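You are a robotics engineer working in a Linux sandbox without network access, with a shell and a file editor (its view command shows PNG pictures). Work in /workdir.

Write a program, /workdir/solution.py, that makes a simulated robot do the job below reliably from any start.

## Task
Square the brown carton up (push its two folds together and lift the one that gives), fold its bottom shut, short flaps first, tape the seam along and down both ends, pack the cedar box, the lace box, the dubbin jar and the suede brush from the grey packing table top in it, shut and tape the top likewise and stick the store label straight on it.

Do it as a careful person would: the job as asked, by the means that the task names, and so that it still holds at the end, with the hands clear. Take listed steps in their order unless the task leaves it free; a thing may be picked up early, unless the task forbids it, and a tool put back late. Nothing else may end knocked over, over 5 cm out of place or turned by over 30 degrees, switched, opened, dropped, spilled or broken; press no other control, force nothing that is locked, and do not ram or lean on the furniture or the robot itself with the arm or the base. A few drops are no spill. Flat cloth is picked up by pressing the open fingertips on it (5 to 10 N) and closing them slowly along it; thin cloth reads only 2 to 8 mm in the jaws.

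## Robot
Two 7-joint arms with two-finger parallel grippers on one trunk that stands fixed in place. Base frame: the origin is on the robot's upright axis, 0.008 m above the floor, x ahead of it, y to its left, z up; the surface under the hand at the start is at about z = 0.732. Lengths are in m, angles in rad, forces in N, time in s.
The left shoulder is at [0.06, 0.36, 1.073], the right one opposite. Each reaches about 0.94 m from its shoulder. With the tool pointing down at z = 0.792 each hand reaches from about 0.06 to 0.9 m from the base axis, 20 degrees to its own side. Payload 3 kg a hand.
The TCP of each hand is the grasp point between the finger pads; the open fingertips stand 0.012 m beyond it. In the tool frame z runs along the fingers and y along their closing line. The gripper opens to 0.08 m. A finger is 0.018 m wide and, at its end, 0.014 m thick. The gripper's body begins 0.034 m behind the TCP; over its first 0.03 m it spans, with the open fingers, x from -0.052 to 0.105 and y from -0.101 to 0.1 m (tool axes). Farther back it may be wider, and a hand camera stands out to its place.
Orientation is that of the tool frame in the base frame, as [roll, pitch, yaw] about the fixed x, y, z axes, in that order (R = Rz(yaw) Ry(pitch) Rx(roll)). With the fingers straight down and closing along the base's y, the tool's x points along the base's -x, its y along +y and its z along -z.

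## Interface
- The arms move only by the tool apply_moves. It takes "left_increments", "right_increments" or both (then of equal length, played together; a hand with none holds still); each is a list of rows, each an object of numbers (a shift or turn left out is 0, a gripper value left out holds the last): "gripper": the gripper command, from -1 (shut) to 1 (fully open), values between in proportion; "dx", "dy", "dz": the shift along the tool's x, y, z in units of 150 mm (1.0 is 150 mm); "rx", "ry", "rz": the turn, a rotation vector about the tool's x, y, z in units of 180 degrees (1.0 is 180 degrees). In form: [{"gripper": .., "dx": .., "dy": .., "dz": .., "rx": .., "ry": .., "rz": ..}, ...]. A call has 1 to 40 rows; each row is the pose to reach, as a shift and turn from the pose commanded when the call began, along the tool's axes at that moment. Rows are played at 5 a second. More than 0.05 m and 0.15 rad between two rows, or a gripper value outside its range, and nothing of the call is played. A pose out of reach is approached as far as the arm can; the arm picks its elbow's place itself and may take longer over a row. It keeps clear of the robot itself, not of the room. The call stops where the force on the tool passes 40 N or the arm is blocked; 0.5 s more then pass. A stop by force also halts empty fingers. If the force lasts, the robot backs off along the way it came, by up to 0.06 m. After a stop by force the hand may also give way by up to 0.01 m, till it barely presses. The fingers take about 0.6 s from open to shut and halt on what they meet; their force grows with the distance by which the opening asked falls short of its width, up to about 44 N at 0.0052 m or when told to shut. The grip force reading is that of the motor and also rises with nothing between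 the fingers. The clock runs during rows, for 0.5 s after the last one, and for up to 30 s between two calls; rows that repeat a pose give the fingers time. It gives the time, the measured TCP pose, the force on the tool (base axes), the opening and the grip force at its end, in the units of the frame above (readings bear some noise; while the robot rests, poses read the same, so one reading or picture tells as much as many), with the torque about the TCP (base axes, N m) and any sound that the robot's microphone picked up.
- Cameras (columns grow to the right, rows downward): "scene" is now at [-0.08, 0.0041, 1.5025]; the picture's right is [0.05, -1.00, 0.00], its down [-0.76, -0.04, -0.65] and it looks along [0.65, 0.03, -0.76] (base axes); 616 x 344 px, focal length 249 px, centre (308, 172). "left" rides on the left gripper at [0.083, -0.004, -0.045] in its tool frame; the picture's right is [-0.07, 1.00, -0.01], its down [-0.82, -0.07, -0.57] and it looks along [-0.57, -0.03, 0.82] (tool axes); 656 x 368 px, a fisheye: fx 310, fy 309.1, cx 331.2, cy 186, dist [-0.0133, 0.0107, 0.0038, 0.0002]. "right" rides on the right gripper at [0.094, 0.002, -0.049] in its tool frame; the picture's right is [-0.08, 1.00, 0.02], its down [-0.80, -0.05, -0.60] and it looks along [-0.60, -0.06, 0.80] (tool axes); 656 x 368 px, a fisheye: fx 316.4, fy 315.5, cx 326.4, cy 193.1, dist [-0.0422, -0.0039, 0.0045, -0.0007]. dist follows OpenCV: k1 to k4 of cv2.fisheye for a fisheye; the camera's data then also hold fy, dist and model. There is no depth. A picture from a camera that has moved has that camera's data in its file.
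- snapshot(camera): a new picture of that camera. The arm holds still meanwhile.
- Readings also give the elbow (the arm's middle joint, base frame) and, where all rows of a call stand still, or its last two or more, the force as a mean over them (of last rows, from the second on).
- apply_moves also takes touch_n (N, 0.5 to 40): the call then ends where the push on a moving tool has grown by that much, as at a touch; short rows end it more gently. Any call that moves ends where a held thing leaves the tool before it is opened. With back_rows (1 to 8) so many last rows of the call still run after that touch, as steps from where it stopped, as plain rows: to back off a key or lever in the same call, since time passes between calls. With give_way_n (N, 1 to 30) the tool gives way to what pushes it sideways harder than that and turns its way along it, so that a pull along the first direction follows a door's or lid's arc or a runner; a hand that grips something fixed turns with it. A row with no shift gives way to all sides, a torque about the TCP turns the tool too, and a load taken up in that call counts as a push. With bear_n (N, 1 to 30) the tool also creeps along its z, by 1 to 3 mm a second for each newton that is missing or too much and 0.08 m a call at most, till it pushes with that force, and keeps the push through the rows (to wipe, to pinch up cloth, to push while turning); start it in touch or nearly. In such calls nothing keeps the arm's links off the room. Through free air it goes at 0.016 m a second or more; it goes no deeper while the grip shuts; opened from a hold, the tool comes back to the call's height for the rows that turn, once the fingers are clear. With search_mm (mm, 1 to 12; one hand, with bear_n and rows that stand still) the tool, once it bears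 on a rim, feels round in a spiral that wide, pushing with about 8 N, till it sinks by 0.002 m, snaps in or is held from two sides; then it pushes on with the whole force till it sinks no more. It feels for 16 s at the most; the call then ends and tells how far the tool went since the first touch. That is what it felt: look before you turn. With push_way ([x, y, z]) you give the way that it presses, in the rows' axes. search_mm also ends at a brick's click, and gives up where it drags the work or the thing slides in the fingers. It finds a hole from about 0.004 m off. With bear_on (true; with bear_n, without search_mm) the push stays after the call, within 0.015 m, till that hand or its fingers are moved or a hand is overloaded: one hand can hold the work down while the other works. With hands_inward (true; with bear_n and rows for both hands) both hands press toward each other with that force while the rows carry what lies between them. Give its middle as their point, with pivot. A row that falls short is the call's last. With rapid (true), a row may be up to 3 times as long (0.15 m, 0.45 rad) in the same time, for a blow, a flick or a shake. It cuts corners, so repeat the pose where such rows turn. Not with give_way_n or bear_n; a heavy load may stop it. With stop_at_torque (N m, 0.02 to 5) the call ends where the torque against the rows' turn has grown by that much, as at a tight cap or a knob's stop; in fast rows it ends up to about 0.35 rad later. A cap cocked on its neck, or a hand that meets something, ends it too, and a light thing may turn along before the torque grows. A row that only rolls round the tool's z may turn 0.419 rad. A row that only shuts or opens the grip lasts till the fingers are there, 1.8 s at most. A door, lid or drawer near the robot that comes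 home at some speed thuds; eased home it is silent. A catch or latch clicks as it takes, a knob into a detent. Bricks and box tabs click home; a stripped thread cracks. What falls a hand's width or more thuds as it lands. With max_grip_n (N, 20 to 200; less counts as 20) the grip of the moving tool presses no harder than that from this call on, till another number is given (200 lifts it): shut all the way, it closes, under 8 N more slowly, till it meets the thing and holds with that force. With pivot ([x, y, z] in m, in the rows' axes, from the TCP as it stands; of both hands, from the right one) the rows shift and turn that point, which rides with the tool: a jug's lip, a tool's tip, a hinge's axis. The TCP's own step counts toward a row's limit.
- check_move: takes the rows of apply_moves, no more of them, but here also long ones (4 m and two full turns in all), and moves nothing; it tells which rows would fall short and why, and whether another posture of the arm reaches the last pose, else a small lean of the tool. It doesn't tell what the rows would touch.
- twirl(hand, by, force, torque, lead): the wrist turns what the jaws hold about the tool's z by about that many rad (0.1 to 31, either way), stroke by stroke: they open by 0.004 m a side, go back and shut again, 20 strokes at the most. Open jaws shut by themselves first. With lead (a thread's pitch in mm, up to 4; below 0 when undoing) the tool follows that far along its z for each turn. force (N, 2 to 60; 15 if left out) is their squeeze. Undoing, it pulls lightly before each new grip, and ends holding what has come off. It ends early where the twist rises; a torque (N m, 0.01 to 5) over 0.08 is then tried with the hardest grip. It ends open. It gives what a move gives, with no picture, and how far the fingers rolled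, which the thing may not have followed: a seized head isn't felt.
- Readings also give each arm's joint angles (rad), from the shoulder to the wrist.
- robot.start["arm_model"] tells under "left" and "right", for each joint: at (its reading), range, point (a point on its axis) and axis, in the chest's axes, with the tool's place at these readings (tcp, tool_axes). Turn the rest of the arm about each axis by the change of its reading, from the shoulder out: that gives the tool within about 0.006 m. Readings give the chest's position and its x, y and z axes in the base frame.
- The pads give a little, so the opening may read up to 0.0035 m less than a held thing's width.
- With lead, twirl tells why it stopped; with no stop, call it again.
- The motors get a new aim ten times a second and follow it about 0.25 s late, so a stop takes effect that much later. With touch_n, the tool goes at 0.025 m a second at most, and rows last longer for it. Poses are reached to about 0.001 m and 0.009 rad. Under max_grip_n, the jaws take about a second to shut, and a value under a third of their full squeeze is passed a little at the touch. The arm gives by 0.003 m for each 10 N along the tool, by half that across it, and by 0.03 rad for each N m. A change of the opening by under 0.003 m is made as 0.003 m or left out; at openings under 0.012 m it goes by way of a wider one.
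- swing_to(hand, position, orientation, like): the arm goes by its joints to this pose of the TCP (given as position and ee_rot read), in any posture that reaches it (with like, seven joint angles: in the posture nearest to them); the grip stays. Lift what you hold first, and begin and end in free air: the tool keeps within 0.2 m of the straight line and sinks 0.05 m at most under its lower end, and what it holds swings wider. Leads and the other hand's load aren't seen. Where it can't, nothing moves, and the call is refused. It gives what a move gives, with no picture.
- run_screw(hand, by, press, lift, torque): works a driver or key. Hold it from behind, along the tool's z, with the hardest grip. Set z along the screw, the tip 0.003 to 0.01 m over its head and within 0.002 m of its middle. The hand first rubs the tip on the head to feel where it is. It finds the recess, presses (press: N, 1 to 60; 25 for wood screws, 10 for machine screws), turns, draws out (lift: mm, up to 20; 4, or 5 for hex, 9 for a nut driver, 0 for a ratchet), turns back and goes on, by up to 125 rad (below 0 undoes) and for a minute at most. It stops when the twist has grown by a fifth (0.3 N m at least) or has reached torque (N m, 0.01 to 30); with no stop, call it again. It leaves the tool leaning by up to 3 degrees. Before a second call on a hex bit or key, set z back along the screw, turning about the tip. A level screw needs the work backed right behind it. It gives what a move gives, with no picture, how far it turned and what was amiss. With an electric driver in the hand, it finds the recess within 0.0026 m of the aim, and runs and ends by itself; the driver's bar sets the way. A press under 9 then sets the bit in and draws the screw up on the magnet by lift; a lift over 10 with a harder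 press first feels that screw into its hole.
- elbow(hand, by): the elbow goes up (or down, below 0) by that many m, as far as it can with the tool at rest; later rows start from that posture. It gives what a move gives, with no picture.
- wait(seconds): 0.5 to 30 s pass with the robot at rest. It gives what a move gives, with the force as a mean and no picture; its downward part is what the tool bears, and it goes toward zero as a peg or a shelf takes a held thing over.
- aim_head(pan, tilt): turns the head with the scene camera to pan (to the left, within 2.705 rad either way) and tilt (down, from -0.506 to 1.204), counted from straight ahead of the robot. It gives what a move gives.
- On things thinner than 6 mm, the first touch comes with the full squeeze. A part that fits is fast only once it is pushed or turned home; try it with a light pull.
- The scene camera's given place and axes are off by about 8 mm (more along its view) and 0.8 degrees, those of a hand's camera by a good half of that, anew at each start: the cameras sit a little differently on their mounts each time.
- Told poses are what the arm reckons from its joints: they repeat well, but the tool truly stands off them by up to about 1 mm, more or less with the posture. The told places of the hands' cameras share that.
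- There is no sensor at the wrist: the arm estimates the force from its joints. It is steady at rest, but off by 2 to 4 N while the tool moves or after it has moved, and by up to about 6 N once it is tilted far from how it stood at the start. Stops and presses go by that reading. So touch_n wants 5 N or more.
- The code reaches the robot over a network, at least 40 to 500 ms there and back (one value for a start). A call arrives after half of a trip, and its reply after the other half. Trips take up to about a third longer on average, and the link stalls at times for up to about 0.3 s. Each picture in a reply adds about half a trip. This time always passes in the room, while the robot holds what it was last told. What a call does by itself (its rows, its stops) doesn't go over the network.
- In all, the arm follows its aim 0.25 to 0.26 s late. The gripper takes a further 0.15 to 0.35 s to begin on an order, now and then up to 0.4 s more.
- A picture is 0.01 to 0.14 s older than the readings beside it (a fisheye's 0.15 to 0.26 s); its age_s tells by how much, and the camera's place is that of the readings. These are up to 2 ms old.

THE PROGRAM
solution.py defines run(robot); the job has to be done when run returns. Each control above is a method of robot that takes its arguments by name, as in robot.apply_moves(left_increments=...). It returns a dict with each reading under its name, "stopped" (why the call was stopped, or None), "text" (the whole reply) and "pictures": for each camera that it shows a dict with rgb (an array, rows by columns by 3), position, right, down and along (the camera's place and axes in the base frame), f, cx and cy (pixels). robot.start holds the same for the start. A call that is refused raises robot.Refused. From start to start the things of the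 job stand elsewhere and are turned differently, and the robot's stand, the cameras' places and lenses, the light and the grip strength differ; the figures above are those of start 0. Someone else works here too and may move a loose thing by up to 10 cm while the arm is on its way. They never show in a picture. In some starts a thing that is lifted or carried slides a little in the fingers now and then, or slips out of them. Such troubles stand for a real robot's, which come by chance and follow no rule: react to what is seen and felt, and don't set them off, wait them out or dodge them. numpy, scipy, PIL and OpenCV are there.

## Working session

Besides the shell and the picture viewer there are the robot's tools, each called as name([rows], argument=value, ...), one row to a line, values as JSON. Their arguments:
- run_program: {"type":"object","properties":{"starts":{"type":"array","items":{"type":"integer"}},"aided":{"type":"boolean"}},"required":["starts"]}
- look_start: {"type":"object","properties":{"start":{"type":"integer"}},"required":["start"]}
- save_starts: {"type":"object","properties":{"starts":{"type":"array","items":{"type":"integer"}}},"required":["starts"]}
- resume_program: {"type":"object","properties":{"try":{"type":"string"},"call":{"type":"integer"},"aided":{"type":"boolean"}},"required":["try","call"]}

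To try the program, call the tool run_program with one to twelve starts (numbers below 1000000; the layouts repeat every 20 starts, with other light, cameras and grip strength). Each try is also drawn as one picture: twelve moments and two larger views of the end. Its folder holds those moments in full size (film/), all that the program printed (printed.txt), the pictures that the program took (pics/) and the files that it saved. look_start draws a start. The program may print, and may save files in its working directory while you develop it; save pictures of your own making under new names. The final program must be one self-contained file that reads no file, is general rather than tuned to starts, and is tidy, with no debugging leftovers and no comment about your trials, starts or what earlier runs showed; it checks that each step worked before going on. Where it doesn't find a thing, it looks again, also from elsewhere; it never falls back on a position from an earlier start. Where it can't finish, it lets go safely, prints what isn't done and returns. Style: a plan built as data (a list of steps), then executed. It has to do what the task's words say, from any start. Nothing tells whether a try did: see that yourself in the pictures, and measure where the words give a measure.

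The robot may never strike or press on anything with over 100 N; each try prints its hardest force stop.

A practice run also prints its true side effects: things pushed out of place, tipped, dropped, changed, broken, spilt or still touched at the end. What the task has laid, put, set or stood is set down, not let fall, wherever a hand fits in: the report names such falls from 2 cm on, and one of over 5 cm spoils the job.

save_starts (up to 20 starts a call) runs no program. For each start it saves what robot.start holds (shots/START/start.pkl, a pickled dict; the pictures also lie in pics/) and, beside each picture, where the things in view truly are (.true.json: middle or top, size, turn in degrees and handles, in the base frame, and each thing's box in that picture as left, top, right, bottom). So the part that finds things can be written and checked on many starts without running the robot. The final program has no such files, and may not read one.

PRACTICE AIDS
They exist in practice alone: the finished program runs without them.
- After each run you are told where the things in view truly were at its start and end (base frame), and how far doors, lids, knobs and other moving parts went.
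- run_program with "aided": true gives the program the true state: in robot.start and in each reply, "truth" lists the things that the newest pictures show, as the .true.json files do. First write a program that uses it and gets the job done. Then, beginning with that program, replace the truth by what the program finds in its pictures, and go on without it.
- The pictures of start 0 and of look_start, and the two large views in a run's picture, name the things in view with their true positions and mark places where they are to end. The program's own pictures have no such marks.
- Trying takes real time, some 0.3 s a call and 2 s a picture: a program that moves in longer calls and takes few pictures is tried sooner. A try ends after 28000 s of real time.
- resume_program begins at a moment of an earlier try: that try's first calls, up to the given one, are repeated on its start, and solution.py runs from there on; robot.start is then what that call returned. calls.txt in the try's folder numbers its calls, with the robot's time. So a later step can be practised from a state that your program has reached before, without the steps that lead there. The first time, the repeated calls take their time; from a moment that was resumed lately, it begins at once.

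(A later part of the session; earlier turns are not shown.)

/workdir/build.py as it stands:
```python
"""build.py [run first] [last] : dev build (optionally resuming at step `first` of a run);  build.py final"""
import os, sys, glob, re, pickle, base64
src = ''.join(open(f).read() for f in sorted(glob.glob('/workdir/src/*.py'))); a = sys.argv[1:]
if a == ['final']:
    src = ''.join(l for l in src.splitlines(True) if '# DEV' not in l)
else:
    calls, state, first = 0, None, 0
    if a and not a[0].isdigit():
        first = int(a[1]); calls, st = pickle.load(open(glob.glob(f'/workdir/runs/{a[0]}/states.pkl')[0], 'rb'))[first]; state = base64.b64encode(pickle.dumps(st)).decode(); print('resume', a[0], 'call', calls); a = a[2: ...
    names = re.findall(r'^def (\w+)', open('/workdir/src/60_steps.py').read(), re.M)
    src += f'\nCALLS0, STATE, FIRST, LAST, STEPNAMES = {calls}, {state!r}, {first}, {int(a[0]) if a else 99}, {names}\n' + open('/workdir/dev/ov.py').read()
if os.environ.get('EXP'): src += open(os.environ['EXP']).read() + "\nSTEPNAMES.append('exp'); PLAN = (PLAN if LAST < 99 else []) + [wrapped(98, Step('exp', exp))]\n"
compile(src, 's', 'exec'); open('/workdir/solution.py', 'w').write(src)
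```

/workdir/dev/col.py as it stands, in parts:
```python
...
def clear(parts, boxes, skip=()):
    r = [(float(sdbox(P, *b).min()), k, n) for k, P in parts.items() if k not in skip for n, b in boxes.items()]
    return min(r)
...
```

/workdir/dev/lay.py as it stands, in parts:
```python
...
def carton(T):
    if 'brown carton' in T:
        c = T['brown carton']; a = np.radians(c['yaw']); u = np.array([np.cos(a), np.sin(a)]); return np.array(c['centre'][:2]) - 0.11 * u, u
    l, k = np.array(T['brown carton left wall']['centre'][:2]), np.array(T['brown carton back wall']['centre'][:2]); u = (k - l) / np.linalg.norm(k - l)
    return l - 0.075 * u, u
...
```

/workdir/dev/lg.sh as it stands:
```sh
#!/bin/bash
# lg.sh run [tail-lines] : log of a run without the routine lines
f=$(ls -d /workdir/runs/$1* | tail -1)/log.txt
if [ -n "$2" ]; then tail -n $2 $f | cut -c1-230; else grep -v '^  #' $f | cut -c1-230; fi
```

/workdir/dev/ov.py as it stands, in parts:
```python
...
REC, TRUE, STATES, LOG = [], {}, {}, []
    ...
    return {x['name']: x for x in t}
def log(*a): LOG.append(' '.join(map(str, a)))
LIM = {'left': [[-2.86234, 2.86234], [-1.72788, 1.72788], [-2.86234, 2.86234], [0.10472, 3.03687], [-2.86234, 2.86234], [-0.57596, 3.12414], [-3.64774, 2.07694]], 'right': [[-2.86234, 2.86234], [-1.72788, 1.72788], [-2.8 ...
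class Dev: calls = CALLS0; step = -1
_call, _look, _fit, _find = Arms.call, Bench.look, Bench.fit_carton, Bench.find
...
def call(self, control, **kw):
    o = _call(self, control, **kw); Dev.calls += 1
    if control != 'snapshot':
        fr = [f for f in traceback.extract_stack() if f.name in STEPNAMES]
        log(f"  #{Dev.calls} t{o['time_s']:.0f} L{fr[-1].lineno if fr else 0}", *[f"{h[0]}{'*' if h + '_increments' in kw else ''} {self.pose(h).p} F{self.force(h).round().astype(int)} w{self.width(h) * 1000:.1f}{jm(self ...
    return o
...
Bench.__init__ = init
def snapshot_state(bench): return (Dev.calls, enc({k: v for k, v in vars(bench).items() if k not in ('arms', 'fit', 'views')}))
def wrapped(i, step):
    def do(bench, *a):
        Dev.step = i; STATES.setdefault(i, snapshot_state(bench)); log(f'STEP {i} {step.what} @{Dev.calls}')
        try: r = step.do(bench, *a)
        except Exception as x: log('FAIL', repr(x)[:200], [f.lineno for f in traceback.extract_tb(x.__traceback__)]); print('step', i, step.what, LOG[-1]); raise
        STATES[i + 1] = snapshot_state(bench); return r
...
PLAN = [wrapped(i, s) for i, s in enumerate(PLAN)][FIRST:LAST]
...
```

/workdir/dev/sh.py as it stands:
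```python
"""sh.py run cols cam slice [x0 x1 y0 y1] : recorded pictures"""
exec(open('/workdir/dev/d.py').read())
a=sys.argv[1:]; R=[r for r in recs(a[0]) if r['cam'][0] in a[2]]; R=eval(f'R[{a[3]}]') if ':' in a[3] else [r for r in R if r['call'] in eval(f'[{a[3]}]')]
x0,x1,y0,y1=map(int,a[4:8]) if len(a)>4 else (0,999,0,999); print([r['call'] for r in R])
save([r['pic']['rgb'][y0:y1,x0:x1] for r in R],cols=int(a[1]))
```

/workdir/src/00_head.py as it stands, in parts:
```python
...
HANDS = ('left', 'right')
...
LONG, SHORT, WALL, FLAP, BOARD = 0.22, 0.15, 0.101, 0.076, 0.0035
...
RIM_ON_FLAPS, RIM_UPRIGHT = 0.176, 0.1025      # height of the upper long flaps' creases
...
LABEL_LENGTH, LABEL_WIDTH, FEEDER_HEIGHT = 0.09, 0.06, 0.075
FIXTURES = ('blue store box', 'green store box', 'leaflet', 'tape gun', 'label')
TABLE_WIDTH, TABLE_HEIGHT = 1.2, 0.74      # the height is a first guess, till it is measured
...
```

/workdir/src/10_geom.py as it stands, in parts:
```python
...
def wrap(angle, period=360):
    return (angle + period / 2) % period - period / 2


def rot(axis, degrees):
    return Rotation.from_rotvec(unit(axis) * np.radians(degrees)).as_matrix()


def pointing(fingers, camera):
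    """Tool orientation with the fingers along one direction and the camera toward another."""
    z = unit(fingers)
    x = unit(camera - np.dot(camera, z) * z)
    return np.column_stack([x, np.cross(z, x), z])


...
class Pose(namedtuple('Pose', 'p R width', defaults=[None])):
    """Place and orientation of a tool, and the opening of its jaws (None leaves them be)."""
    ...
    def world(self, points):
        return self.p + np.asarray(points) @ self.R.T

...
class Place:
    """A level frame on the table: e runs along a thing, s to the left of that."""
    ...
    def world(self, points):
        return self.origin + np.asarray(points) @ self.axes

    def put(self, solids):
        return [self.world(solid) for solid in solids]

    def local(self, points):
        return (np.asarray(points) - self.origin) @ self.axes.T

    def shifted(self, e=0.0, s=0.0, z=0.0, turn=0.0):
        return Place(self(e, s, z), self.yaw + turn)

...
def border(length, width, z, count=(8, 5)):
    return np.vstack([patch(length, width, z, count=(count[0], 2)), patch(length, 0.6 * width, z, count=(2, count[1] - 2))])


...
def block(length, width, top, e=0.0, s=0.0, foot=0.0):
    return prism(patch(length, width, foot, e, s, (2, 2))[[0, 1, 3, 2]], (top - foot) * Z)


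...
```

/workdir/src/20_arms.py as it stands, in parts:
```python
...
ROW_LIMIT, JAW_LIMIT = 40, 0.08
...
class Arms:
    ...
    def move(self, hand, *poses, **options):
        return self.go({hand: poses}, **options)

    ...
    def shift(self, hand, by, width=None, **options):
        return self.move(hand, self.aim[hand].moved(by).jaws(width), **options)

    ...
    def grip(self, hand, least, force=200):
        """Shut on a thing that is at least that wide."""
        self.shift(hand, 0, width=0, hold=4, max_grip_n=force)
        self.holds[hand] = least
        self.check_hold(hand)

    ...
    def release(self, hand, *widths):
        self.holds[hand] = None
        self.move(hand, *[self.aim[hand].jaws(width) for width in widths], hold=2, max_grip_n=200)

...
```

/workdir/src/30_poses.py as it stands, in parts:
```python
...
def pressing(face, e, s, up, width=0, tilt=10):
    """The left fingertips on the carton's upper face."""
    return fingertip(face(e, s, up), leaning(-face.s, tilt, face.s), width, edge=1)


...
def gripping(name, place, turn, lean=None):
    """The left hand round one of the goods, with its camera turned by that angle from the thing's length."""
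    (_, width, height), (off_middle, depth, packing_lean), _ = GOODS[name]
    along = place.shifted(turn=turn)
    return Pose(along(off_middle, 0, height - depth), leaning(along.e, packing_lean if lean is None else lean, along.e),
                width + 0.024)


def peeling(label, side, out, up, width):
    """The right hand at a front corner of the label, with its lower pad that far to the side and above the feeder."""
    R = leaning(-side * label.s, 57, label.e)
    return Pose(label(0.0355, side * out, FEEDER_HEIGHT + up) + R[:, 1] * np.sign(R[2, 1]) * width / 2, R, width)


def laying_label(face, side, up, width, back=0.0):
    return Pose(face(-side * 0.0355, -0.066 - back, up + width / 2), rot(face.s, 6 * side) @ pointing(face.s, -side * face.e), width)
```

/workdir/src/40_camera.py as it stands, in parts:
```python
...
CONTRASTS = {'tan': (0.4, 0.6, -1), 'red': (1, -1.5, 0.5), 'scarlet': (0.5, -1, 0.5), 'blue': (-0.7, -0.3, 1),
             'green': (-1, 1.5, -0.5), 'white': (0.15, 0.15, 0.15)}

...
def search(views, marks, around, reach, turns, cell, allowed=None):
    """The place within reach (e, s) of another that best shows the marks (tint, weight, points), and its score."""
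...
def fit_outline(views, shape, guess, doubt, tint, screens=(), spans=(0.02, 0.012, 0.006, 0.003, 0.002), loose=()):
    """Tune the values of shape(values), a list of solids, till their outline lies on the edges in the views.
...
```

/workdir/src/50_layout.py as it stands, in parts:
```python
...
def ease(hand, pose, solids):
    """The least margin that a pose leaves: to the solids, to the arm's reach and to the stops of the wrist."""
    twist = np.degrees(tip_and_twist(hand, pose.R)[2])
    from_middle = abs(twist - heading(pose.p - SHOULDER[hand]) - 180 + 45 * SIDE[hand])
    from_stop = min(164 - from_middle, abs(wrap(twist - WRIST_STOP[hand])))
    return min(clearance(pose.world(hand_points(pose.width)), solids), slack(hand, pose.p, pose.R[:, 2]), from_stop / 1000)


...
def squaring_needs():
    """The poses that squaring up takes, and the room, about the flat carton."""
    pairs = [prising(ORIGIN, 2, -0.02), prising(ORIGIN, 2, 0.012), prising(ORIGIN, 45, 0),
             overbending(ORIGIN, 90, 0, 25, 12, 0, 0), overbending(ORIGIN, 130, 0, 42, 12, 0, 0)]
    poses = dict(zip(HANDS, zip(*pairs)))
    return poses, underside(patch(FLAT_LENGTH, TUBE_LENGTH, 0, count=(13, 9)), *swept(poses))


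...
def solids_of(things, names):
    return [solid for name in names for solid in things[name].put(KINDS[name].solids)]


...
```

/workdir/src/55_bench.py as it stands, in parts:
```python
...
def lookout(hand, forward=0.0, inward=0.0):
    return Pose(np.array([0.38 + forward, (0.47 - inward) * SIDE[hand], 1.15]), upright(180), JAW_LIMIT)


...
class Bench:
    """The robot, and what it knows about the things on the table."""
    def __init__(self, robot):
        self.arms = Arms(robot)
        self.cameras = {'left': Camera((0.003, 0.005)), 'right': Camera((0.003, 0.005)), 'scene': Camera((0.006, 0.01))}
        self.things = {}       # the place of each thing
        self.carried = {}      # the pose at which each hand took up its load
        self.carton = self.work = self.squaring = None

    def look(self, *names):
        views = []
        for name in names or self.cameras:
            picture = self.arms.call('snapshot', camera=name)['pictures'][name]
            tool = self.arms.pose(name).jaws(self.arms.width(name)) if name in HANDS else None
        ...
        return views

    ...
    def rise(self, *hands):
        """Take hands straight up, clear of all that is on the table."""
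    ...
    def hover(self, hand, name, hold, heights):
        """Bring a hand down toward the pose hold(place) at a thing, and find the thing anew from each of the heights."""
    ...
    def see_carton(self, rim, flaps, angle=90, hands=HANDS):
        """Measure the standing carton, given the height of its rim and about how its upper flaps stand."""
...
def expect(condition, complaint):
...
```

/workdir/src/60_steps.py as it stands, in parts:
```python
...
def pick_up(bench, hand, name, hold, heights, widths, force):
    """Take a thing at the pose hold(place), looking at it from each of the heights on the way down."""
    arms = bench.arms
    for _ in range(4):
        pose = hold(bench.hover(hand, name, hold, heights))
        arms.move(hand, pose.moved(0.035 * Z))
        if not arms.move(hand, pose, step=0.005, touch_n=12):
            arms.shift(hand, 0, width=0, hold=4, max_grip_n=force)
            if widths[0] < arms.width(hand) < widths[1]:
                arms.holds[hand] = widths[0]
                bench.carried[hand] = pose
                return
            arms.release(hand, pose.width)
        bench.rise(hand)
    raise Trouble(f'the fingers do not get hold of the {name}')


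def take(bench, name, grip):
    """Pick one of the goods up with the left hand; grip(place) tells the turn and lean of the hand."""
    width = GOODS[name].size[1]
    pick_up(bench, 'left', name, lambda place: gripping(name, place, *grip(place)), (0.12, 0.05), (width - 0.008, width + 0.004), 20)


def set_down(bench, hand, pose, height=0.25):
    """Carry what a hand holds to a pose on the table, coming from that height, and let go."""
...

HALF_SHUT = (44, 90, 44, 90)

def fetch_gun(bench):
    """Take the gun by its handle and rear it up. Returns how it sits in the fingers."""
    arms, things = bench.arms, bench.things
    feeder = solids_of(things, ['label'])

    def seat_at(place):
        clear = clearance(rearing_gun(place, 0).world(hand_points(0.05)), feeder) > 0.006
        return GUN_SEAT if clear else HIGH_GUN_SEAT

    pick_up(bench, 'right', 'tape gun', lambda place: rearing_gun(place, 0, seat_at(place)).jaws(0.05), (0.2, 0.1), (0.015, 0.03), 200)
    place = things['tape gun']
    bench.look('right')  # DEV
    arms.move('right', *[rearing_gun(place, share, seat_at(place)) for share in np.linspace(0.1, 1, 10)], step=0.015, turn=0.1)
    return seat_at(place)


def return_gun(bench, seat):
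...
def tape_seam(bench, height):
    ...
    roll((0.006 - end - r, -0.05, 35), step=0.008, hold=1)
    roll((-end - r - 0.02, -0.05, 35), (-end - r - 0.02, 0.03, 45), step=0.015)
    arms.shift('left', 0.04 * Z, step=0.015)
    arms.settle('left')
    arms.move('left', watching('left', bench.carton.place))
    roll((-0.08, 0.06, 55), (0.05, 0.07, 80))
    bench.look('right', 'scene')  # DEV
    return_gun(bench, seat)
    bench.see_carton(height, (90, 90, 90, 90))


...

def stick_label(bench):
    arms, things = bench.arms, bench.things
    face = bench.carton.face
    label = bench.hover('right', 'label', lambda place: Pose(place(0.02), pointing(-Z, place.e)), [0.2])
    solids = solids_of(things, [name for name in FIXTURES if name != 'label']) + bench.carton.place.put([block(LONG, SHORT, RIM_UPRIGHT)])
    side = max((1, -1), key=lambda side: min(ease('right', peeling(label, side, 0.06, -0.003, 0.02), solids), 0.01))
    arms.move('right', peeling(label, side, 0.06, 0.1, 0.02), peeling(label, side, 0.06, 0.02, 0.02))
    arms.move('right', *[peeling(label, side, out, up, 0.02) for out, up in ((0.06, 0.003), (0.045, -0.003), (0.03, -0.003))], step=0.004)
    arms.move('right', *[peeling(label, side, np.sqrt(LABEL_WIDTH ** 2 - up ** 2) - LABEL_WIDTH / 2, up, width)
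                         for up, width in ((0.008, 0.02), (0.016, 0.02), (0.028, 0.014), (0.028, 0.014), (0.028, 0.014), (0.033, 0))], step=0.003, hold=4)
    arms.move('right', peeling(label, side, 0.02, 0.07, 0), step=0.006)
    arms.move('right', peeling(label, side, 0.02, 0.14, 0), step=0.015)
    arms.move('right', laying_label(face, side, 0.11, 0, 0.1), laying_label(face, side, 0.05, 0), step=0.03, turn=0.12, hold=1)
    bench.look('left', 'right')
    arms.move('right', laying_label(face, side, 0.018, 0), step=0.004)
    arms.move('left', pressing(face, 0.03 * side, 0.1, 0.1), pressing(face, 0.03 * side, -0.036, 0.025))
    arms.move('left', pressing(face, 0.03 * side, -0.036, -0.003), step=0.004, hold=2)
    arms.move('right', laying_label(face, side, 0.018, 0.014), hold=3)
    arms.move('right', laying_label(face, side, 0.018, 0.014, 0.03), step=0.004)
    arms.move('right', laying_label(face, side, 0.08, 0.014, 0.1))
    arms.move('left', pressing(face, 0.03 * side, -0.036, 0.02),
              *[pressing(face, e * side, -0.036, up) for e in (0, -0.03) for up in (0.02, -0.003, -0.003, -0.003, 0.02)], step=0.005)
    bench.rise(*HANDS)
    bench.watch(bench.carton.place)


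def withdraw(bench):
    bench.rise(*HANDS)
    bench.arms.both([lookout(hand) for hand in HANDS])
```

View /tmp/a.png

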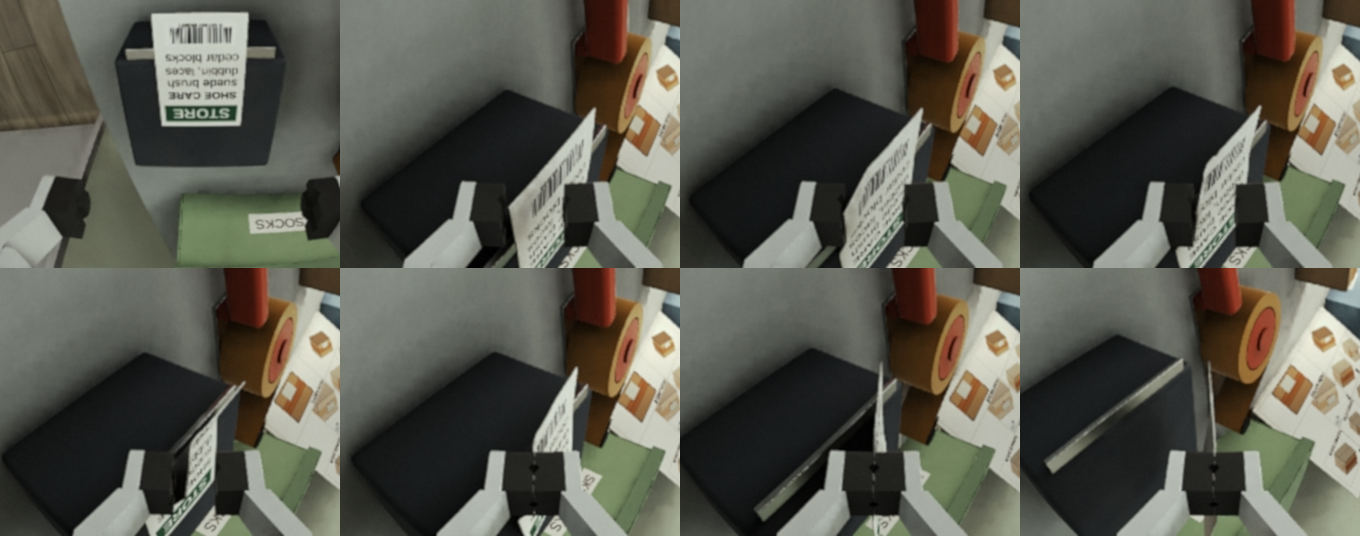

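```bash
cd /workdir && python3 - <<'E'
s=open('src/60_steps.py').read()
a=s.index('def stick_label'); b=s.index('def withdraw')
s=s[:a]+'''def peel_label(bench):
    """Pinch the label by a corner of its free end and peel it off the feeder. Returns the side of that corner."""
    arms = bench.arms
    label = bench.hover('right', 'label', lambda place: Pose(place(0.02), pointing(-Z, place.e)), [0.2])
    solids = solids_of(bench.things, [name for name in FIXTURES if name != 'label']) + bench.carton.place.put([block(LONG, SHORT, RIM_UPRIGHT)])
    side = max((1, -1), key=lambda side: min(ease('right', peeling(label, side, 0.06, -0.003, 0.02), solids), 0.01))

    def corner(*stages, **options):
        arms.move('right', *[peeling(label, side, *stage) for stage in stages], **options)

    corner((0.06, 0.1, 0.02), (0.06, 0.02, 0.02))
    corner((0.06, 0.003, 0.02), (0.045, -0.003, 0.02), (0.03, -0.003, 0.02), (0.026, -0.003, 0.02), (0.026, 0, 0.014), step=0.004, hold=2)
    corner((0.028, 0.008, 0), step=0.003, hold=4)
    corner((0.02, 0.033, 0), (0.02, 0.07, 0), step=0.005)
    corner((0.02, 0.14, 0), step=0.015)
    return side


def see_label(bench, face, up):
    """The place of the label on or over the carton's face, as seen from straight above; None if it is not there."""
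    bench.arms.move('left', Pose(face(-0.04, LABEL_OFF_SEAM, up + 0.14), pointing(-Z, -face.e), JAW_LIMIT), hold=1)
    views = bench.look('left')
    marks = [('grey', 1, border(LABEL_LENGTH - 0.006, LABEL_WIDTH - 0.005, 0)), ('grey', -1, border(LABEL_LENGTH + 0.012, LABEL_WIDTH + 0.012, 0))]
    place, score = search(views, marks, face.shifted(0, LABEL_OFF_SEAM, up), (0.03, 0.03), range(-30, 31, 3), 0.002)
    fit = fit_outline(views, lambda v: Place(v[:3], v[3]).put([block(LABEL_LENGTH, LABEL_WIDTH, 0.0005)]), place.values,
                      [0.01, 0.01, 0.005, 5], 'paper', spans=(0.004, 0.003, 0.002))
    log('LABEL', score, fit.agreement, face.local(fit.values[:3]), fit.values[3] - face.yaw, 'true', face.local(TRUE['store label']['centre']), wrap(TRUE['store label']['yaw'] - 90 - face.yaw, 180), TRUE['store label']['foot_top_z'])  # DEV
    return Place(fit.values[:3], fit.values[3]) if score > 0.3 else None


def stick_label(bench):
    """Hold the label over the carton, square it with the seam by sight, and press it on from its free end."""
    arms, face = bench.arms, bench.see_carton(RIM_UPRIGHT, SHUT).face
    side, frame = peel_label(bench), face
    arms.move('right', laying_label(frame, side, 0.11, 0, 0.1), step=0.03, turn=0.12)
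    for _ in range(2):
        arms.move('right', laying_label(frame, side, 0.03, 0), step=0.015, hold=2)
        label = see_label(bench, face, 0.027)
        expect(label, 'the label is not in the fingers')
        seen = Place(label(0, -LABEL_OFF_SEAM, face.origin[2] - label.origin[2]), label.yaw)
        frame = Place(face.world(seen.local(frame.origin)), frame.yaw + face.yaw - seen.yaw)

    def dab(e, *heights):
        return [pressing(face, e * side, LABEL_OFF_SEAM, up) for up in heights]

    arms.move('right', laying_label(frame, side, 0.018, 0), step=0.004)
    arms.shift('left', 0.14 * face.s)
    arms.move('left', pressing(face, 0.032 * side, 0.08, 0.1), *dab(0.032, 0.025))
    arms.move('left', *dab(0.032, -0.004), step=0.004, hold=2)
    arms.move('right', laying_label(frame, side, 0.018, 0.014), hold=3)
    arms.move('right', laying_label(frame, side, 0.018, 0.014, 0.03), step=0.004)
    arms.move('right', laying_label(frame, side, 0.08, 0.014, 0.1))
    arms.move('left', *dab(0.032, 0.02), *[pose for e in (0.01, -0.012, -0.034) for pose in dab(e, 0.02, -0.004, -0.004, -0.004, 0.02)], step=0.005)
    bench.rise(*HANDS)
    arms.move('right', lookout('right'))
    label = see_label(bench, face, 0)
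    expect(label and abs(label.yaw - face.yaw) < 4, 'the label does not lie straight on the carton')


'''+s[b:]
s=s.replace("HALF_SHUT = (44, 90, 44, 90)","HALF_SHUT, SHUT = (44, 90, 44, 90), (90, 90, 90, 90)").replace("bench.see_carton(height, (90, 90, 90, 90))","bench.see_carton(height, SHUT)")
open('src/60_steps.py','w').write(s)
s=open('src/00_head.py').read()
s=s.replace("FIXTURES =","LABEL_OFF_SEAM = -0.036      # the label goes on the right long flap\nFIXTURES =")
open('src/00_head.py','w').write(s)
s=open('src/40_camera.py').read()
s=s.replace("'white': (0.15, 0.15, 0.15)}","'white': (0.15, 0.15, 0.15), 'paper': (-0.1, 0, 0.4)}")
open('src/40_camera.py','w').write(s)
E
python3 build.py 072_start104 18
```

```text
resume 072_start104 call 338
```

resume_program(try="072_start104", call=338, aided=true)

```text
start 104: the program ran to its end; ended at 738 s after 33 calls; force stops 0; side effects: none; picture: runs/074_start104/film.png
truly, at the start (base frame, m): brown carton middle [0.541, 0.052, 0.745], turned -94.0 degrees; cedar box middle [0.622, 0.439, 0.762], turned -30.0 degrees; brown carton inside top [0.496, 0.055, 0.822], turned -94.0 degrees; lace box middle [0.639, 0.25, 0.757], turned 108.0 degrees; dubbin jar middle [0.483, 0.305, 0.766], turned 76.0 degrees; suede brush middle [0.473, 0.403, 0.76], turned 45.0 degrees; store label middle [0.486, -0.475, 0.819], turned -104.0 degrees; brown carton back wall middle [0.529, -0.098, 0.755], turned to 178.0 degrees (shut 90.0, open 0.0); brown carton back top flap middle [0.618, -0.105, 0.755], turned to 0.0 degrees (shut 90.0, open 0.0); brown carton back bottom flap middle [0.441, -0.091, 0.755], turned to 0.0 degrees (shut 90.0, open 0.0); red tape gun middle [0.549, -0.292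, 0.773], turned 2.0 degrees; brown carton front top flap middle [0.629, 0.045, 0.745], turned to 0.0 degrees (shut 90.0, open 0.0); brown carton left wall middle [0.544, 0.087, 0.752], turned to 2.0 degrees (shut 90.0, open 0.0); brown carton front bottom flap middle [0.452, 0.059, 0.745], turned to 0.0 degrees (shut 90.0, open 0.0); brown carton left top flap middle [0.628, 0.08, 0.752], turned to 0.0 degrees (shut 90.0, open 0.0); brown carton left bottom flap middle [0.459, 0.093, 0.752], turned to 0.0 degrees (shut 90.0, open 0.0)
truly, at the end (base frame, m): brown carton middle [0.548, -0.028, 0.796], turned 174.0 degrees; store label middle [0.542, 0.013, 0.849], turned -96.0 degrees; label feeder middle [0.523, -0.484, 0.781], turned -104.0 degrees
truly, parts that move: brown carton back wall turns from 90 (shut) to 0 (open) degrees: 178 at the start, 92.5 to 178 on the way, 92.5 at the end; brown carton back top flap turns from 90 (shut) to 0 (open) degrees: 0 at the start, 0 to 90.3 on the way, 90.2 at the end; brown carton back bottom flap turns from 90 (shut) to 0 (open) degrees: 0 at the start, 0 to 0 on the way, 0 at the end; brown carton front top flap turns from 90 (shut) to 0 (open) degrees: 0 at the start, 0 to 90.3 on the way, 90.3 at the end; brown carton left wall turns from 90 (shut) to 0 (open) degrees: 2 at the start, 2 to 87.5 on the way, 87.5 at the end; brown carton front bottom flap turns from 90 (shut) to 0 (open) degrees: 0 at the start, 0 to 90 on the way, 90 at the end; brown carton left top flap turns from 90 (shut) to 0 (open) degrees: 0 at the start, 0 to 90 on the way, 90 at the end; brown carton left bottom flap turns from 90 (shut) to 0 (open) degrees: 0 at the start, 0 to 0 on the way, 0 at the end
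```

```bash
cd /workdir; dev/lg.sh 074; dev/lg.sh 074 16 | grep '#'; python3 dev/sh.py 074 2 l 1:5
```

```text
STEP 18 stick the label on @338
CARTON seen [0.554 0.047] [-5.8 93.1 90.1 90.  90.1 90. ] agr 0.85 | true [0.552 0.049 0.796] front [0.548, -0.028, 0.796] yaw 175.0 tilt 90 btf=90 bw=92 ftf=90 ltf=90 lw=88 rtf=90 rw=88
FIND label [  0.486  -0.477 166.288] [3.32 1.  ] [ 0. -2.]
LABEL 0.42949584126472473 0.45454545454545453 [ 0.004 -0.041  0.025] 0.4824513356694018 true [-0.001 -0.041  0.019] 0.8366935973813838 [0.857, 0.881]
LABEL 0.41506534814834595 0.474025974025974 [ 0.001 -0.035  0.023] -1.505135432024102 true [-0.005 -0.035  0.019] -0.16330640261861618 [0.857, 0.881]
LABEL 0.8235838413238525 1.0 [-0.006 -0.036 -0.002] -0.3762634987015234 true [-0.009 -0.035 -0.001] -0.16330640261861618 [0.848, 0.849]
STEP 19 take the hands away @369
  #357 t699 L1570 l [0.512 0.016 1.016] F[1 1 1] w79.9 r* [ 0.508 -0.011  0.869] F[-5 -1  1] w0.3 
  #358 t700 L1571 l* [0.525 0.155 1.017] F[ 1 -2  0] w79.9 r [ 0.508 -0.011  0.868] F[-6 -2  1] w0.3 
  #359 t705 L1572 l* [0.583 0.002 0.887] F[1 0 1] w0.0 r [ 0.508 -0.011  0.868] F[-7  0  0] w0.3 
  #360 t707 L1573 l* [0.583 0.002 0.863] F[-5  1 14] w0.0 r [ 0.508 -0.012  0.868] F[-4 -1 -2] w0.3 
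  #361 t709 L1574 l [0.583 0.002 0.863] F[-5  0 13] w0.0 r* [ 0.508 -0.011  0.875] F[-7 -1 -2] w14.1 
  #362 t711 L1575 l [0.583 0.002 0.863] F[-5  0 13] w0.0 r* [ 0.505 -0.041  0.875] F[-6  0 -2] w14.3 
  #363 t712 L1576 l [0.583 0.002 0.863] F[-4  1 13] w0.0 r* [ 0.499 -0.11   0.937] F[-6  0 -3] w14.3 
  #364 t721 L1577 l* [0.535 0.006 0.882] F[ 2 -1  1] w0.0 r [ 0.5   -0.11   0.937] F[-7  0 -3] w14.3 
  #365 t725 L1577 l* [0.517 0.008 0.882] F[1 0 0] w0.0 r [ 0.5   -0.11   0.937] F[-7  0 -3] w14.3 
  #366 t727 L1578 l* [0.517 0.008 1.034] F[1 0 0] w0.0 r* [ 0.5   -0.111  1.034] F[-6 -1 -3] w14.3 
  #367 t730 L1579 l [0.517 0.008 1.033] F[1 0 0] w0.0 r* [ 0.38  -0.471  1.149] F[-2  0 -2] w79.9 
  #368 t733 L1545 l* [0.511 0.016 0.99 ] F[0 0 2] w79.9 r [ 0.38  -0.471  1.149] F[-1  0 -1] w79.9 
  #370 t735 L1585 l* [0.511 0.015 1.034] F[1 0 0] w79.9 r [ 0.38  -0.471  1.149] F[-1  0 -1] w79.9 
  #371 t738 L1586 l* [0.38  0.47  1.151] F[-1 -1  1] w79.9 r* [ 0.38  -0.47   1.149] F[-1  0 -1] w79.9 
[353, 356, 369]
```

View /tmp/a.png

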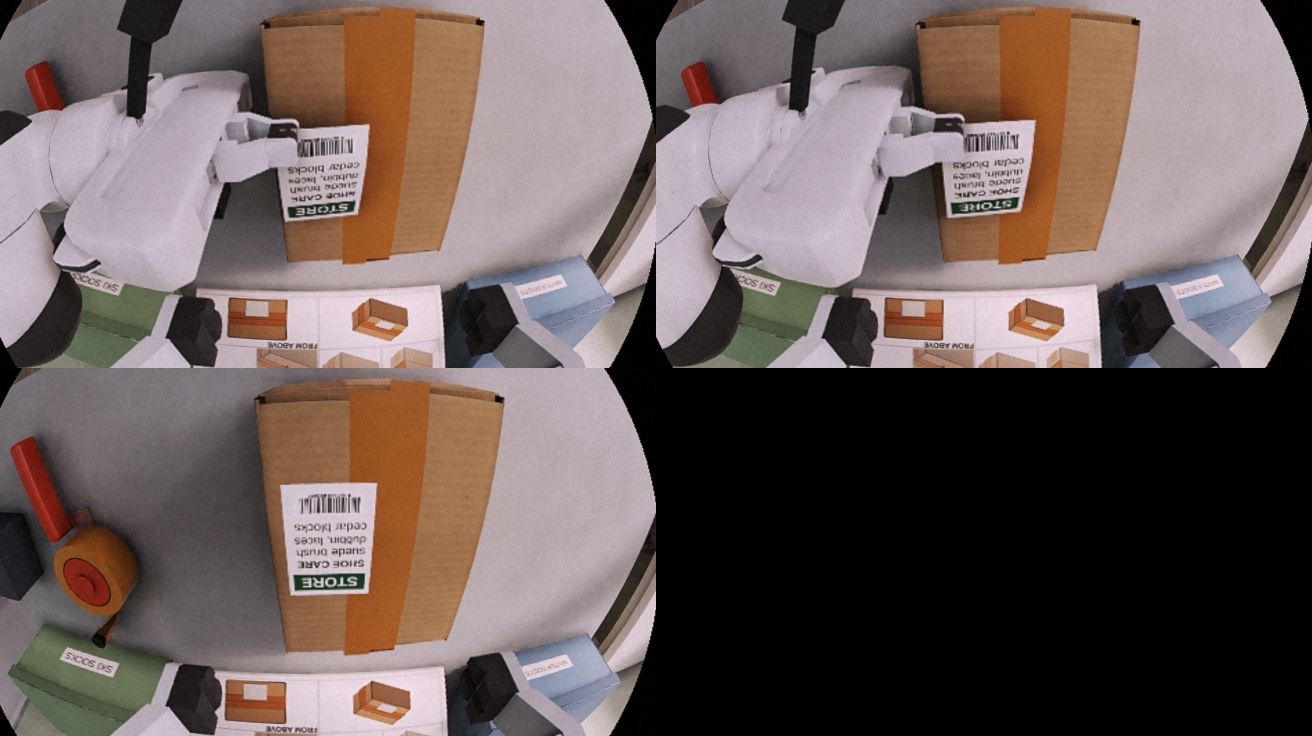

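```bash
cd /workdir && python3 - <<'E'
s=open('src/70_plan.py').read()
s=s[:s.index('def run')]+'''def let_go(bench):
    """Put back what the hands hold and take them clear."""
    arms = bench.arms
    for hand in HANDS:
        try:
            if arms.holds[hand] is not None and hand in bench.put_back:
                bench.rise(hand)
                bench.put_back.pop(hand)()
            elif arms.holds[hand] is not None:
                arms.release(hand, 0.04)
            arms.shift(hand, 0.005 * Z - 0.035 * arms.aim[hand].R[:, 2], step=0.01)
        except (Trouble, arms.robot.Refused) as trouble:
            print(f'While freeing the {hand} hand: {trouble}')
    for hand in HANDS:
        try:
            bench.rise(hand)
        except (Trouble, arms.robot.Refused) as trouble:
            print(f'While raising the {hand} hand: {trouble}')


def attempt(bench, step):
    for _ in range(3):
        try:
            step.do(bench, *step.arguments)
            return True
        except (Trouble, bench.arms.robot.Refused) as trouble:
            print(f'Trying to {step.what}: {trouble}')
            let_go(bench)
    return False


def run(robot):
    bench = Bench(robot)
    for number, step in enumerate(PLAN):
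        if not attempt(bench, step):
            print('Not done:', '; '.join(left.what for left in PLAN[number:]))
            return
    print('The carton is packed, taped and labelled.')
'''
open('src/70_plan.py','w').write(s)
s=open('src/55_bench.py').read()
s=s.replace("        self.carried = {}      # the pose at which each hand took up its load\n","        self.put_back = {}     # how each hand can be rid of its load\n")
open('src/55_bench.py','w').write(s)
s=open('src/60_steps.py').read()
s=s.replace("                bench.carried[hand] = pose\n                return\n","                return pose\n")
s=s.replace("    pick_up(bench, 'left', name, lambda place: gripping(name, place, *grip(place)), (0.12, 0.05), (width - 0.008, width + 0.004), 20)\n","    pose = pick_up(bench, 'left', name, lambda place: gripping(name, place, *grip(place)), (0.12, 0.05), (width - 0.008, width + 0.004), 20)\n    bench.put_back['left'] = lambda: set_down(bench, 'left', pose)\n")
s=s.replace("    bench.look('right')  # DEV\n","    bench.put_back['right'] = lambda: return_gun(bench, seat_at(place))\n")
s=s.replace("laying_label(frame, side, 0.03, 0), step=0.015, hold=2)\n        label = see_label(bench, face, 0.027)","laying_label(frame, side, 0.03, 0, dip=-8), step=0.015, hold=2)\n        label = see_label(bench, face, 0.03)")
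s=s.replace("TRUE['store label']","TL()")
open('src/60_steps.py','w').write(s)
s=open('src/30_poses.py').read()
s=s.replace("width, back=0.0):","width, back=0.0, dip=3):").replace("rot(face.s, 6 * side)","rot(face.s, dip * side)")
open('src/30_poses.py','w').write(s)
s=open('dev/ov.py').read()
s=s.replace("('arms', 'fit', 'views')","('arms', 'fit', 'views', 'put_back')").replace("def log(*a)","def TL(): return TRUE.get('store label', dict(centre=[0, 0, 0], yaw=0, foot_top_z=0))\ndef log(*a)")
s=s.replace("; print('step', i, step.what, LOG[-1]); raise","; bench.look(); raise")
s=s.replace("    o = _call(self, control, **kw); Dev.calls += 1\n","    o = _call(self, control, **kw); Dev.calls += 1\n")
open('dev/ov.py','w').write(s)
E
python3 build.py
```

```text
(no output)
```

run_program(starts=[110,111,112,113,114,115,116,117,118,119], aided=true)

```text
start 110: the program ran to its end; ended at 669 s after 337 calls; force stops 0; side effects: none; picture: runs/075_start110/film.png
truly, at the start (base frame, m): brown carton middle [0.682, -0.004, 0.743], turned -80.0 degrees; cedar box middle [0.776, 0.306, 0.759], turned 116.0 degrees; brown carton inside top [0.638, -0.012, 0.819], turned -80.0 degrees; lace box middle [0.758, 0.187, 0.754], turned 65.0 degrees; dubbin jar middle [0.613, 0.173, 0.763], turned 160.0 degrees; suede brush middle [0.601, 0.36, 0.757], turned -104.0 degrees; store label middle [0.572, -0.542, 0.816], turned -97.0 degrees; brown carton back bottom flap middle [0.621, -0.168, 0.752], turned to 0.0 degrees (shut 90.0, open 0.0); brown carton back wall middle [0.709, -0.152, 0.752], turned to 178.0 degrees (shut 90.0, open 0.0); brown carton front bottom flap middle [0.594, -0.02, 0.743], turned to 0.0 degrees (shut 90.0, open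 0.0); red tape gun middle [0.681, -0.377, 0.77], turned -14.0 degrees; brown carton left bottom flap middle [0.592, 0.015, 0.749], turned to 0.0 degrees (shut 90.0, open 0.0); brown carton back top flap middle [0.796, -0.136, 0.752], turned to 0.0 degrees (shut 90.0, open 0.0); brown carton left wall middle [0.675, 0.03, 0.749], turned to 2.0 degrees (shut 90.0, open 0.0); brown carton front top flap middle [0.769, 0.011, 0.743], turned to 0.0 degrees (shut 90.0, open 0.0); brown carton left top flap middle [0.759, 0.045, 0.749], turned to 0.0 degrees (shut 90.0, open 0.0)
truly, at the end (base frame, m): brown carton middle [0.572, 0.033, 0.793], turned 179.0 degrees; cedar box middle [0.579, 0.114, 0.762], turned 89.0 degrees; lace box middle [0.52, 0.118, 0.793], turned 87.0 degrees; dubbin jar middle [0.574, 0.115, 0.803], turned 179.0 degrees; brown carton front top flap middle [0.573, 0.041, 0.881], turned to 11.7 degrees (shut 90.0, open 0.0); brown carton right top flap middle [0.493, 0.113, 0.856], turned to 65.2 degrees (shut 90.0, open 0.0); brown carton back top flap middle [0.569, 0.216, 0.869], turned to -49.9 degrees (shut 90.0, open 0.0); brown carton left top flap middle [0.644, 0.107, 0.842], turned to 87.7 degrees (shut 90.0, open 0.0); brown carton back wall middle [0.569, 0.187, 0.793], turned to 92.6 degrees (shut 90.0, open 0.0); brown carton left wall middle [0.682, 0.108, 0.793], turned to 87.4 degrees (shut 90.0, open 0.0); brown carton right wall middle [0.459, 0.112, 0.793], turned to 87.4 degrees (shut 90.0, open 0.0); brown carton front bottom flap middle [0.573, 0.071, 0.743], turned to 90.0 degrees (shut 90.0, open 0.0); brown carton back bottom flap middle [0.568, 0.149, 0.743], turned to 90.0 degrees (shut 90.0, open 0.0); brown carton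 left bottom flap middle [0.644, 0.107, 0.746], turned to 89.7 degrees (shut 90.0, open 0.0); brown carton right bottom flap middle [0.497, 0.113, 0.746], turned to 89.7 degrees (shut 90.0, open 0.0)
truly, parts that move: brown carton back bottom flap turns from 90 (shut) to 0 (open) degrees: 0 at the start, -2.1 to 90.3 on the way, 90 at the end; brown carton back wall turns from 90 (shut) to 0 (open) degrees: 178 at the start, 58.7 to 178 on the way, 92.6 at the end; brown carton front bottom flap turns from 90 (shut) to 0 (open) degrees: 0 at the start, -2.5 to 90.3 on the way, 90 at the end; brown carton left bottom flap turns from 90 (shut) to 0 (open) degrees: 0 at the start, 0 to 97.8 on the way, 89.7 at the end; brown carton back top flap turns from 90 (shut) to 0 (open) degrees: 0 at the start, -50.1 to 1.6 on the way, -49.9 at the end; brown carton left wall turns from 90 (shut) to 0 (open) degrees: 2 at the start, 2 to 121.3 on the way, 87.4 at the end; brown carton front top flap turns from 90 (shut) to 0 (open) degrees: 0 at the start, -49.2 to 58.1 on the way, 11.7 at the end; brown carton left top flap turns from 90 (shut) to 0 (open) degrees: 0 at the start, 0 to 99.8 on the way, 87.7 at the end
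Trying to bend the long top flaps out: out of reach
Trying to pack the dubbin jar: the left hand is empty
Trying to fold the long top flaps: out of reach
While freeing the left hand: out of reach
Trying to fold the long top flaps: out of reach
While freeing the left hand: out of reach
Trying to fold the long top flaps: out of reach
While freeing the left hand: out of reach
Not done: fold the long top flaps; tape the top; stick the label on; take the hands away

start 111: the program ran to its end; ended at 154 s after 99 calls; force stops 3, the hardest at 54 N; side effects: none; picture: runs/075_start111/film.png
truly, at the start (base frame, m): brown carton middle [0.45, 0.145, 0.746], turned -98.0 degrees; cedar box middle [0.512, 0.431, 0.762], turned -165.0 degrees; brown carton inside top [0.406, 0.151, 0.823], turned -98.0 degrees; lace box middle [0.611, 0.337, 0.757], turned 40.0 degrees; dubbin jar middle [0.468, 0.33, 0.767], turned -58.0 degrees; suede brush middle [0.721, 0.472, 0.76], turned -84.0 degrees; store label middle [0.523, -0.374, 0.819], turned -116.0 degrees; brown carton back top flap middle [0.518, -0.016, 0.755], turned to 0.0 degrees (shut 90.0, open 0.0); brown carton back wall middle [0.43, -0.004, 0.755], turned to 178.0 degrees (shut 90.0, open 0.0); brown carton back bottom flap middle [0.342, 0.009, 0.755], turned to 0.0 degrees (shut 90.0, open 0.0); brown carton front top flap middle [0.538, 0.132, 0.746], turned to 0.0 degrees (shut 90.0, open 0.0); brown carton left top flap middle [0.539, 0.168, 0.753], turned to 0.0 degrees (shut 90.0, open 0.0); brown carton left wall middle [0.455, 0.18, 0.753], turned to 2.0 degrees (shut 90.0, open 0.0); brown carton front bottom flap middle [0.363, 0.157, 0.746], turned to 0.0 degrees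 (shut 90.0, open 0.0); brown carton left bottom flap middle [0.371, 0.191, 0.753], turned to 0.0 degrees (shut 90.0, open 0.0); red tape gun middle [0.551, -0.207, 0.773], turned -17.0 degrees
truly, at the end (base frame, m): brown carton middle [0.529, 0.178, 0.746], turned -60.0 degrees; cedar box middle [0.512, 0.431, 0.762], turned -165.0 degrees; brown carton inside top [0.49, 0.155, 0.823], turned -60.0 degrees; lace box middle [0.639, 0.417, 0.757], turned 90.0 degrees; dubbin jar middle [0.401, 0.398, 0.767], turned -59.0 degrees; suede brush middle [0.721, 0.472, 0.76], turned -84.0 degrees; store label middle [0.523, -0.374, 0.819], turned -116.0 degrees; brown carton left wall middle [0.507, 0.215, 0.783], turned to 26.2 degrees (shut 90.0, open 0.0); brown carton back wall middle [0.596, 0.061, 0.816], turned to 153.8 degrees (shut 90.0, open 0.0); brown carton right wall middle [0.618, 0.023, 0.779], turned to 26.2 degrees (shut 90.0, open 0.0); brown carton left bottom flap middle [0.434, 0.173, 0.783], turned to 0.1 degrees (shut 90.0, open 0.0); brown carton back bottom flap middle [0.519, 0.017, 0.816], turned to 0.8 degrees (shut 90.0, open 0.0); brown carton left top flap middle [0.581, 0.258, 0.783], turned to 0.1 degrees (shut 90.0, open 0.0); brown carton back top flap middle [0.673, 0.106, 0.816], turned to 0.1 degrees (shut 90.0, open 0.0); brown carton right bottom flap middle [0.544, -0.019, 0.779], turned to 0.0 degrees (shut 90.0, open 0.0); brown carton right top flap middle [0.692, 0.066, 0.779], turned to 0.0 degrees (shut 90.0, open 0.0)
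truly, parts that move: brown carton back top flap turns from 90 (shut) to 0 (open) degrees: 0 at the start, 0 to 0.1 on the way, 0.1 at the end; brown carton back wall turns from 90 (shut) to 0 (open) degrees: 178 at the start, 59.1 to 178 on the way, 153.8 at the end; brown carton back bottom flap turns from 90 (shut) to 0 (open) degrees: 0 at the start, 0 to 1.4 on the way, 0.8 at the end; brown carton front top flap turns from 90 (shut) to 0 (open) degrees: 0 at the start, 0 to 0 on the way, 0 at the end; brown carton left top flap turns from 90 (shut) to 0 (open) degrees: 0 at the start, 0 to 0.1 on the way, 0.1 at the end; brown carton left wall turns from 90 (shut) to 0 (open) degrees: 2 at the start, 2 to 120.9 on the way, 26.2 at the end; brown carton front bottom flap turns from 90 (shut) to 0 (open) degrees: 0 at the start, 0 to 0 on the way, 0 at the end; brown carton left bottom flap turns from 90 (shut) to 0 (open) degrees: 0 at the start, 0 to 0.1 on the way, 0.1 at the end
Trying to square the carton up: stopped in row 28 (left hand): the force on the tool passed its limit at 40 N (the readings are from after the stop); the commanded pose is now the measured one
Trying to square the carton up: stopped in row 7 (left hand): the force on the tool passed its limit at 54 N (the readings are from after the stop); the commanded pose is now the measured one
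Trying to square the carton up: stopped in row 5 (left hand): the force on the tool passed its limit at 40 N (the readings are from after the stop); the commanded pose is now the measured one
Not done: square the carton up; stand it bottom up; fold the short bottom flaps; turn the seam toward the robot; fold the long bottom flaps; tape the bottom; turn the carton over; bend the long top flaps out; pack the suede brush; pack the cedar box; pack the lace box; pack the dubbin jar; fold the short top flaps; fold the long top flaps; tape the top; stick the label on; take the hands away

start 112: the program ran to its end; ended at 737 s after 367 calls; force stops 0; side effects: none; picture: runs/075_start112/film.png
truly, at the start (base frame, m): brown carton middle [0.72, 0.135, 0.744], turned -95.0 degrees; cedar box middle [0.682, 0.476, 0.76], turned 164.0 degrees; brown carton inside top [0.675, 0.138, 0.82], turned -95.0 degrees; lace box middle [0.671, 0.33, 0.755], turned -168.0 degrees; dubbin jar middle [0.519, 0.325, 0.764], turned 5.0 degrees; suede brush middle [0.545, 0.449, 0.758], turned -54.0 degrees; store label middle [0.863, -0.385, 0.817], turned -73.0 degrees; brown carton back bottom flap middle [0.619, -0.007, 0.753], turned to 0.0 degrees (shut 90.0, open 0.0); brown carton back wall middle [0.707, -0.015, 0.753], turned to 178.0 degrees (shut 90.0, open 0.0); brown carton front bottom flap middle [0.631, 0.142, 0.744], turned to 0.0 degrees (shut 90.0, open 0.0); brown carton left bottom flap middle [0.638, 0.177, 0.75], turned to 0.0 degrees (shut 90.0, open 0.0); brown carton back top flap middle [0.796, -0.022, 0.753], turned to 0.0 degrees (shut 90.0, open 0.0); brown carton left wall middle [0.722, 0.17, 0.75], turned to 2.0 degrees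 (shut 90.0, open 0.0)
truly, at the end (base frame, m): brown carton middle [0.612, 0.012, 0.794], turned -176.0 degrees; store label middle [0.863, -0.385, 0.817], turned -73.0 degrees; label feeder middle [0.899, -0.374, 0.779], turned -73.0 degrees; brown carton back top flap middle [0.597, 0.126, 0.845], turned to 90.3 degrees (shut 90.0, open 0.0); red tape gun middle [0.782, -0.233, 0.771], turned 31.0 degrees; brown carton back wall middle [0.594, 0.165, 0.794], turned to 92.5 degrees (shut 90.0, open 0.0); brown carton left top flap middle [0.677, 0.092, 0.841], turned to 90.0 degrees (shut 90.0, open 0.0); brown carton right top flap middle [0.53, 0.084, 0.841], turned to 90.0 degrees (shut 90.0, open 0.0); store box lid middle [1.143, -0.3, 0.868], turned -78.0 degrees; brown carton front top flap middle [0.609, 0.05, 0.845], turned to 90.3 degrees (shut 90.0, open 0.0); brown carton left wall middle [0.715, 0.097, 0.794], turned to 87.5 degrees (shut 90.0, open 0.0); brown carton right wall middle [0.492, 0.08, 0.794], turned to 87.5 degrees (shut 90.0, open 0.0); store box middle [1.143, -0.3, 0.81], turned -78.0 degrees
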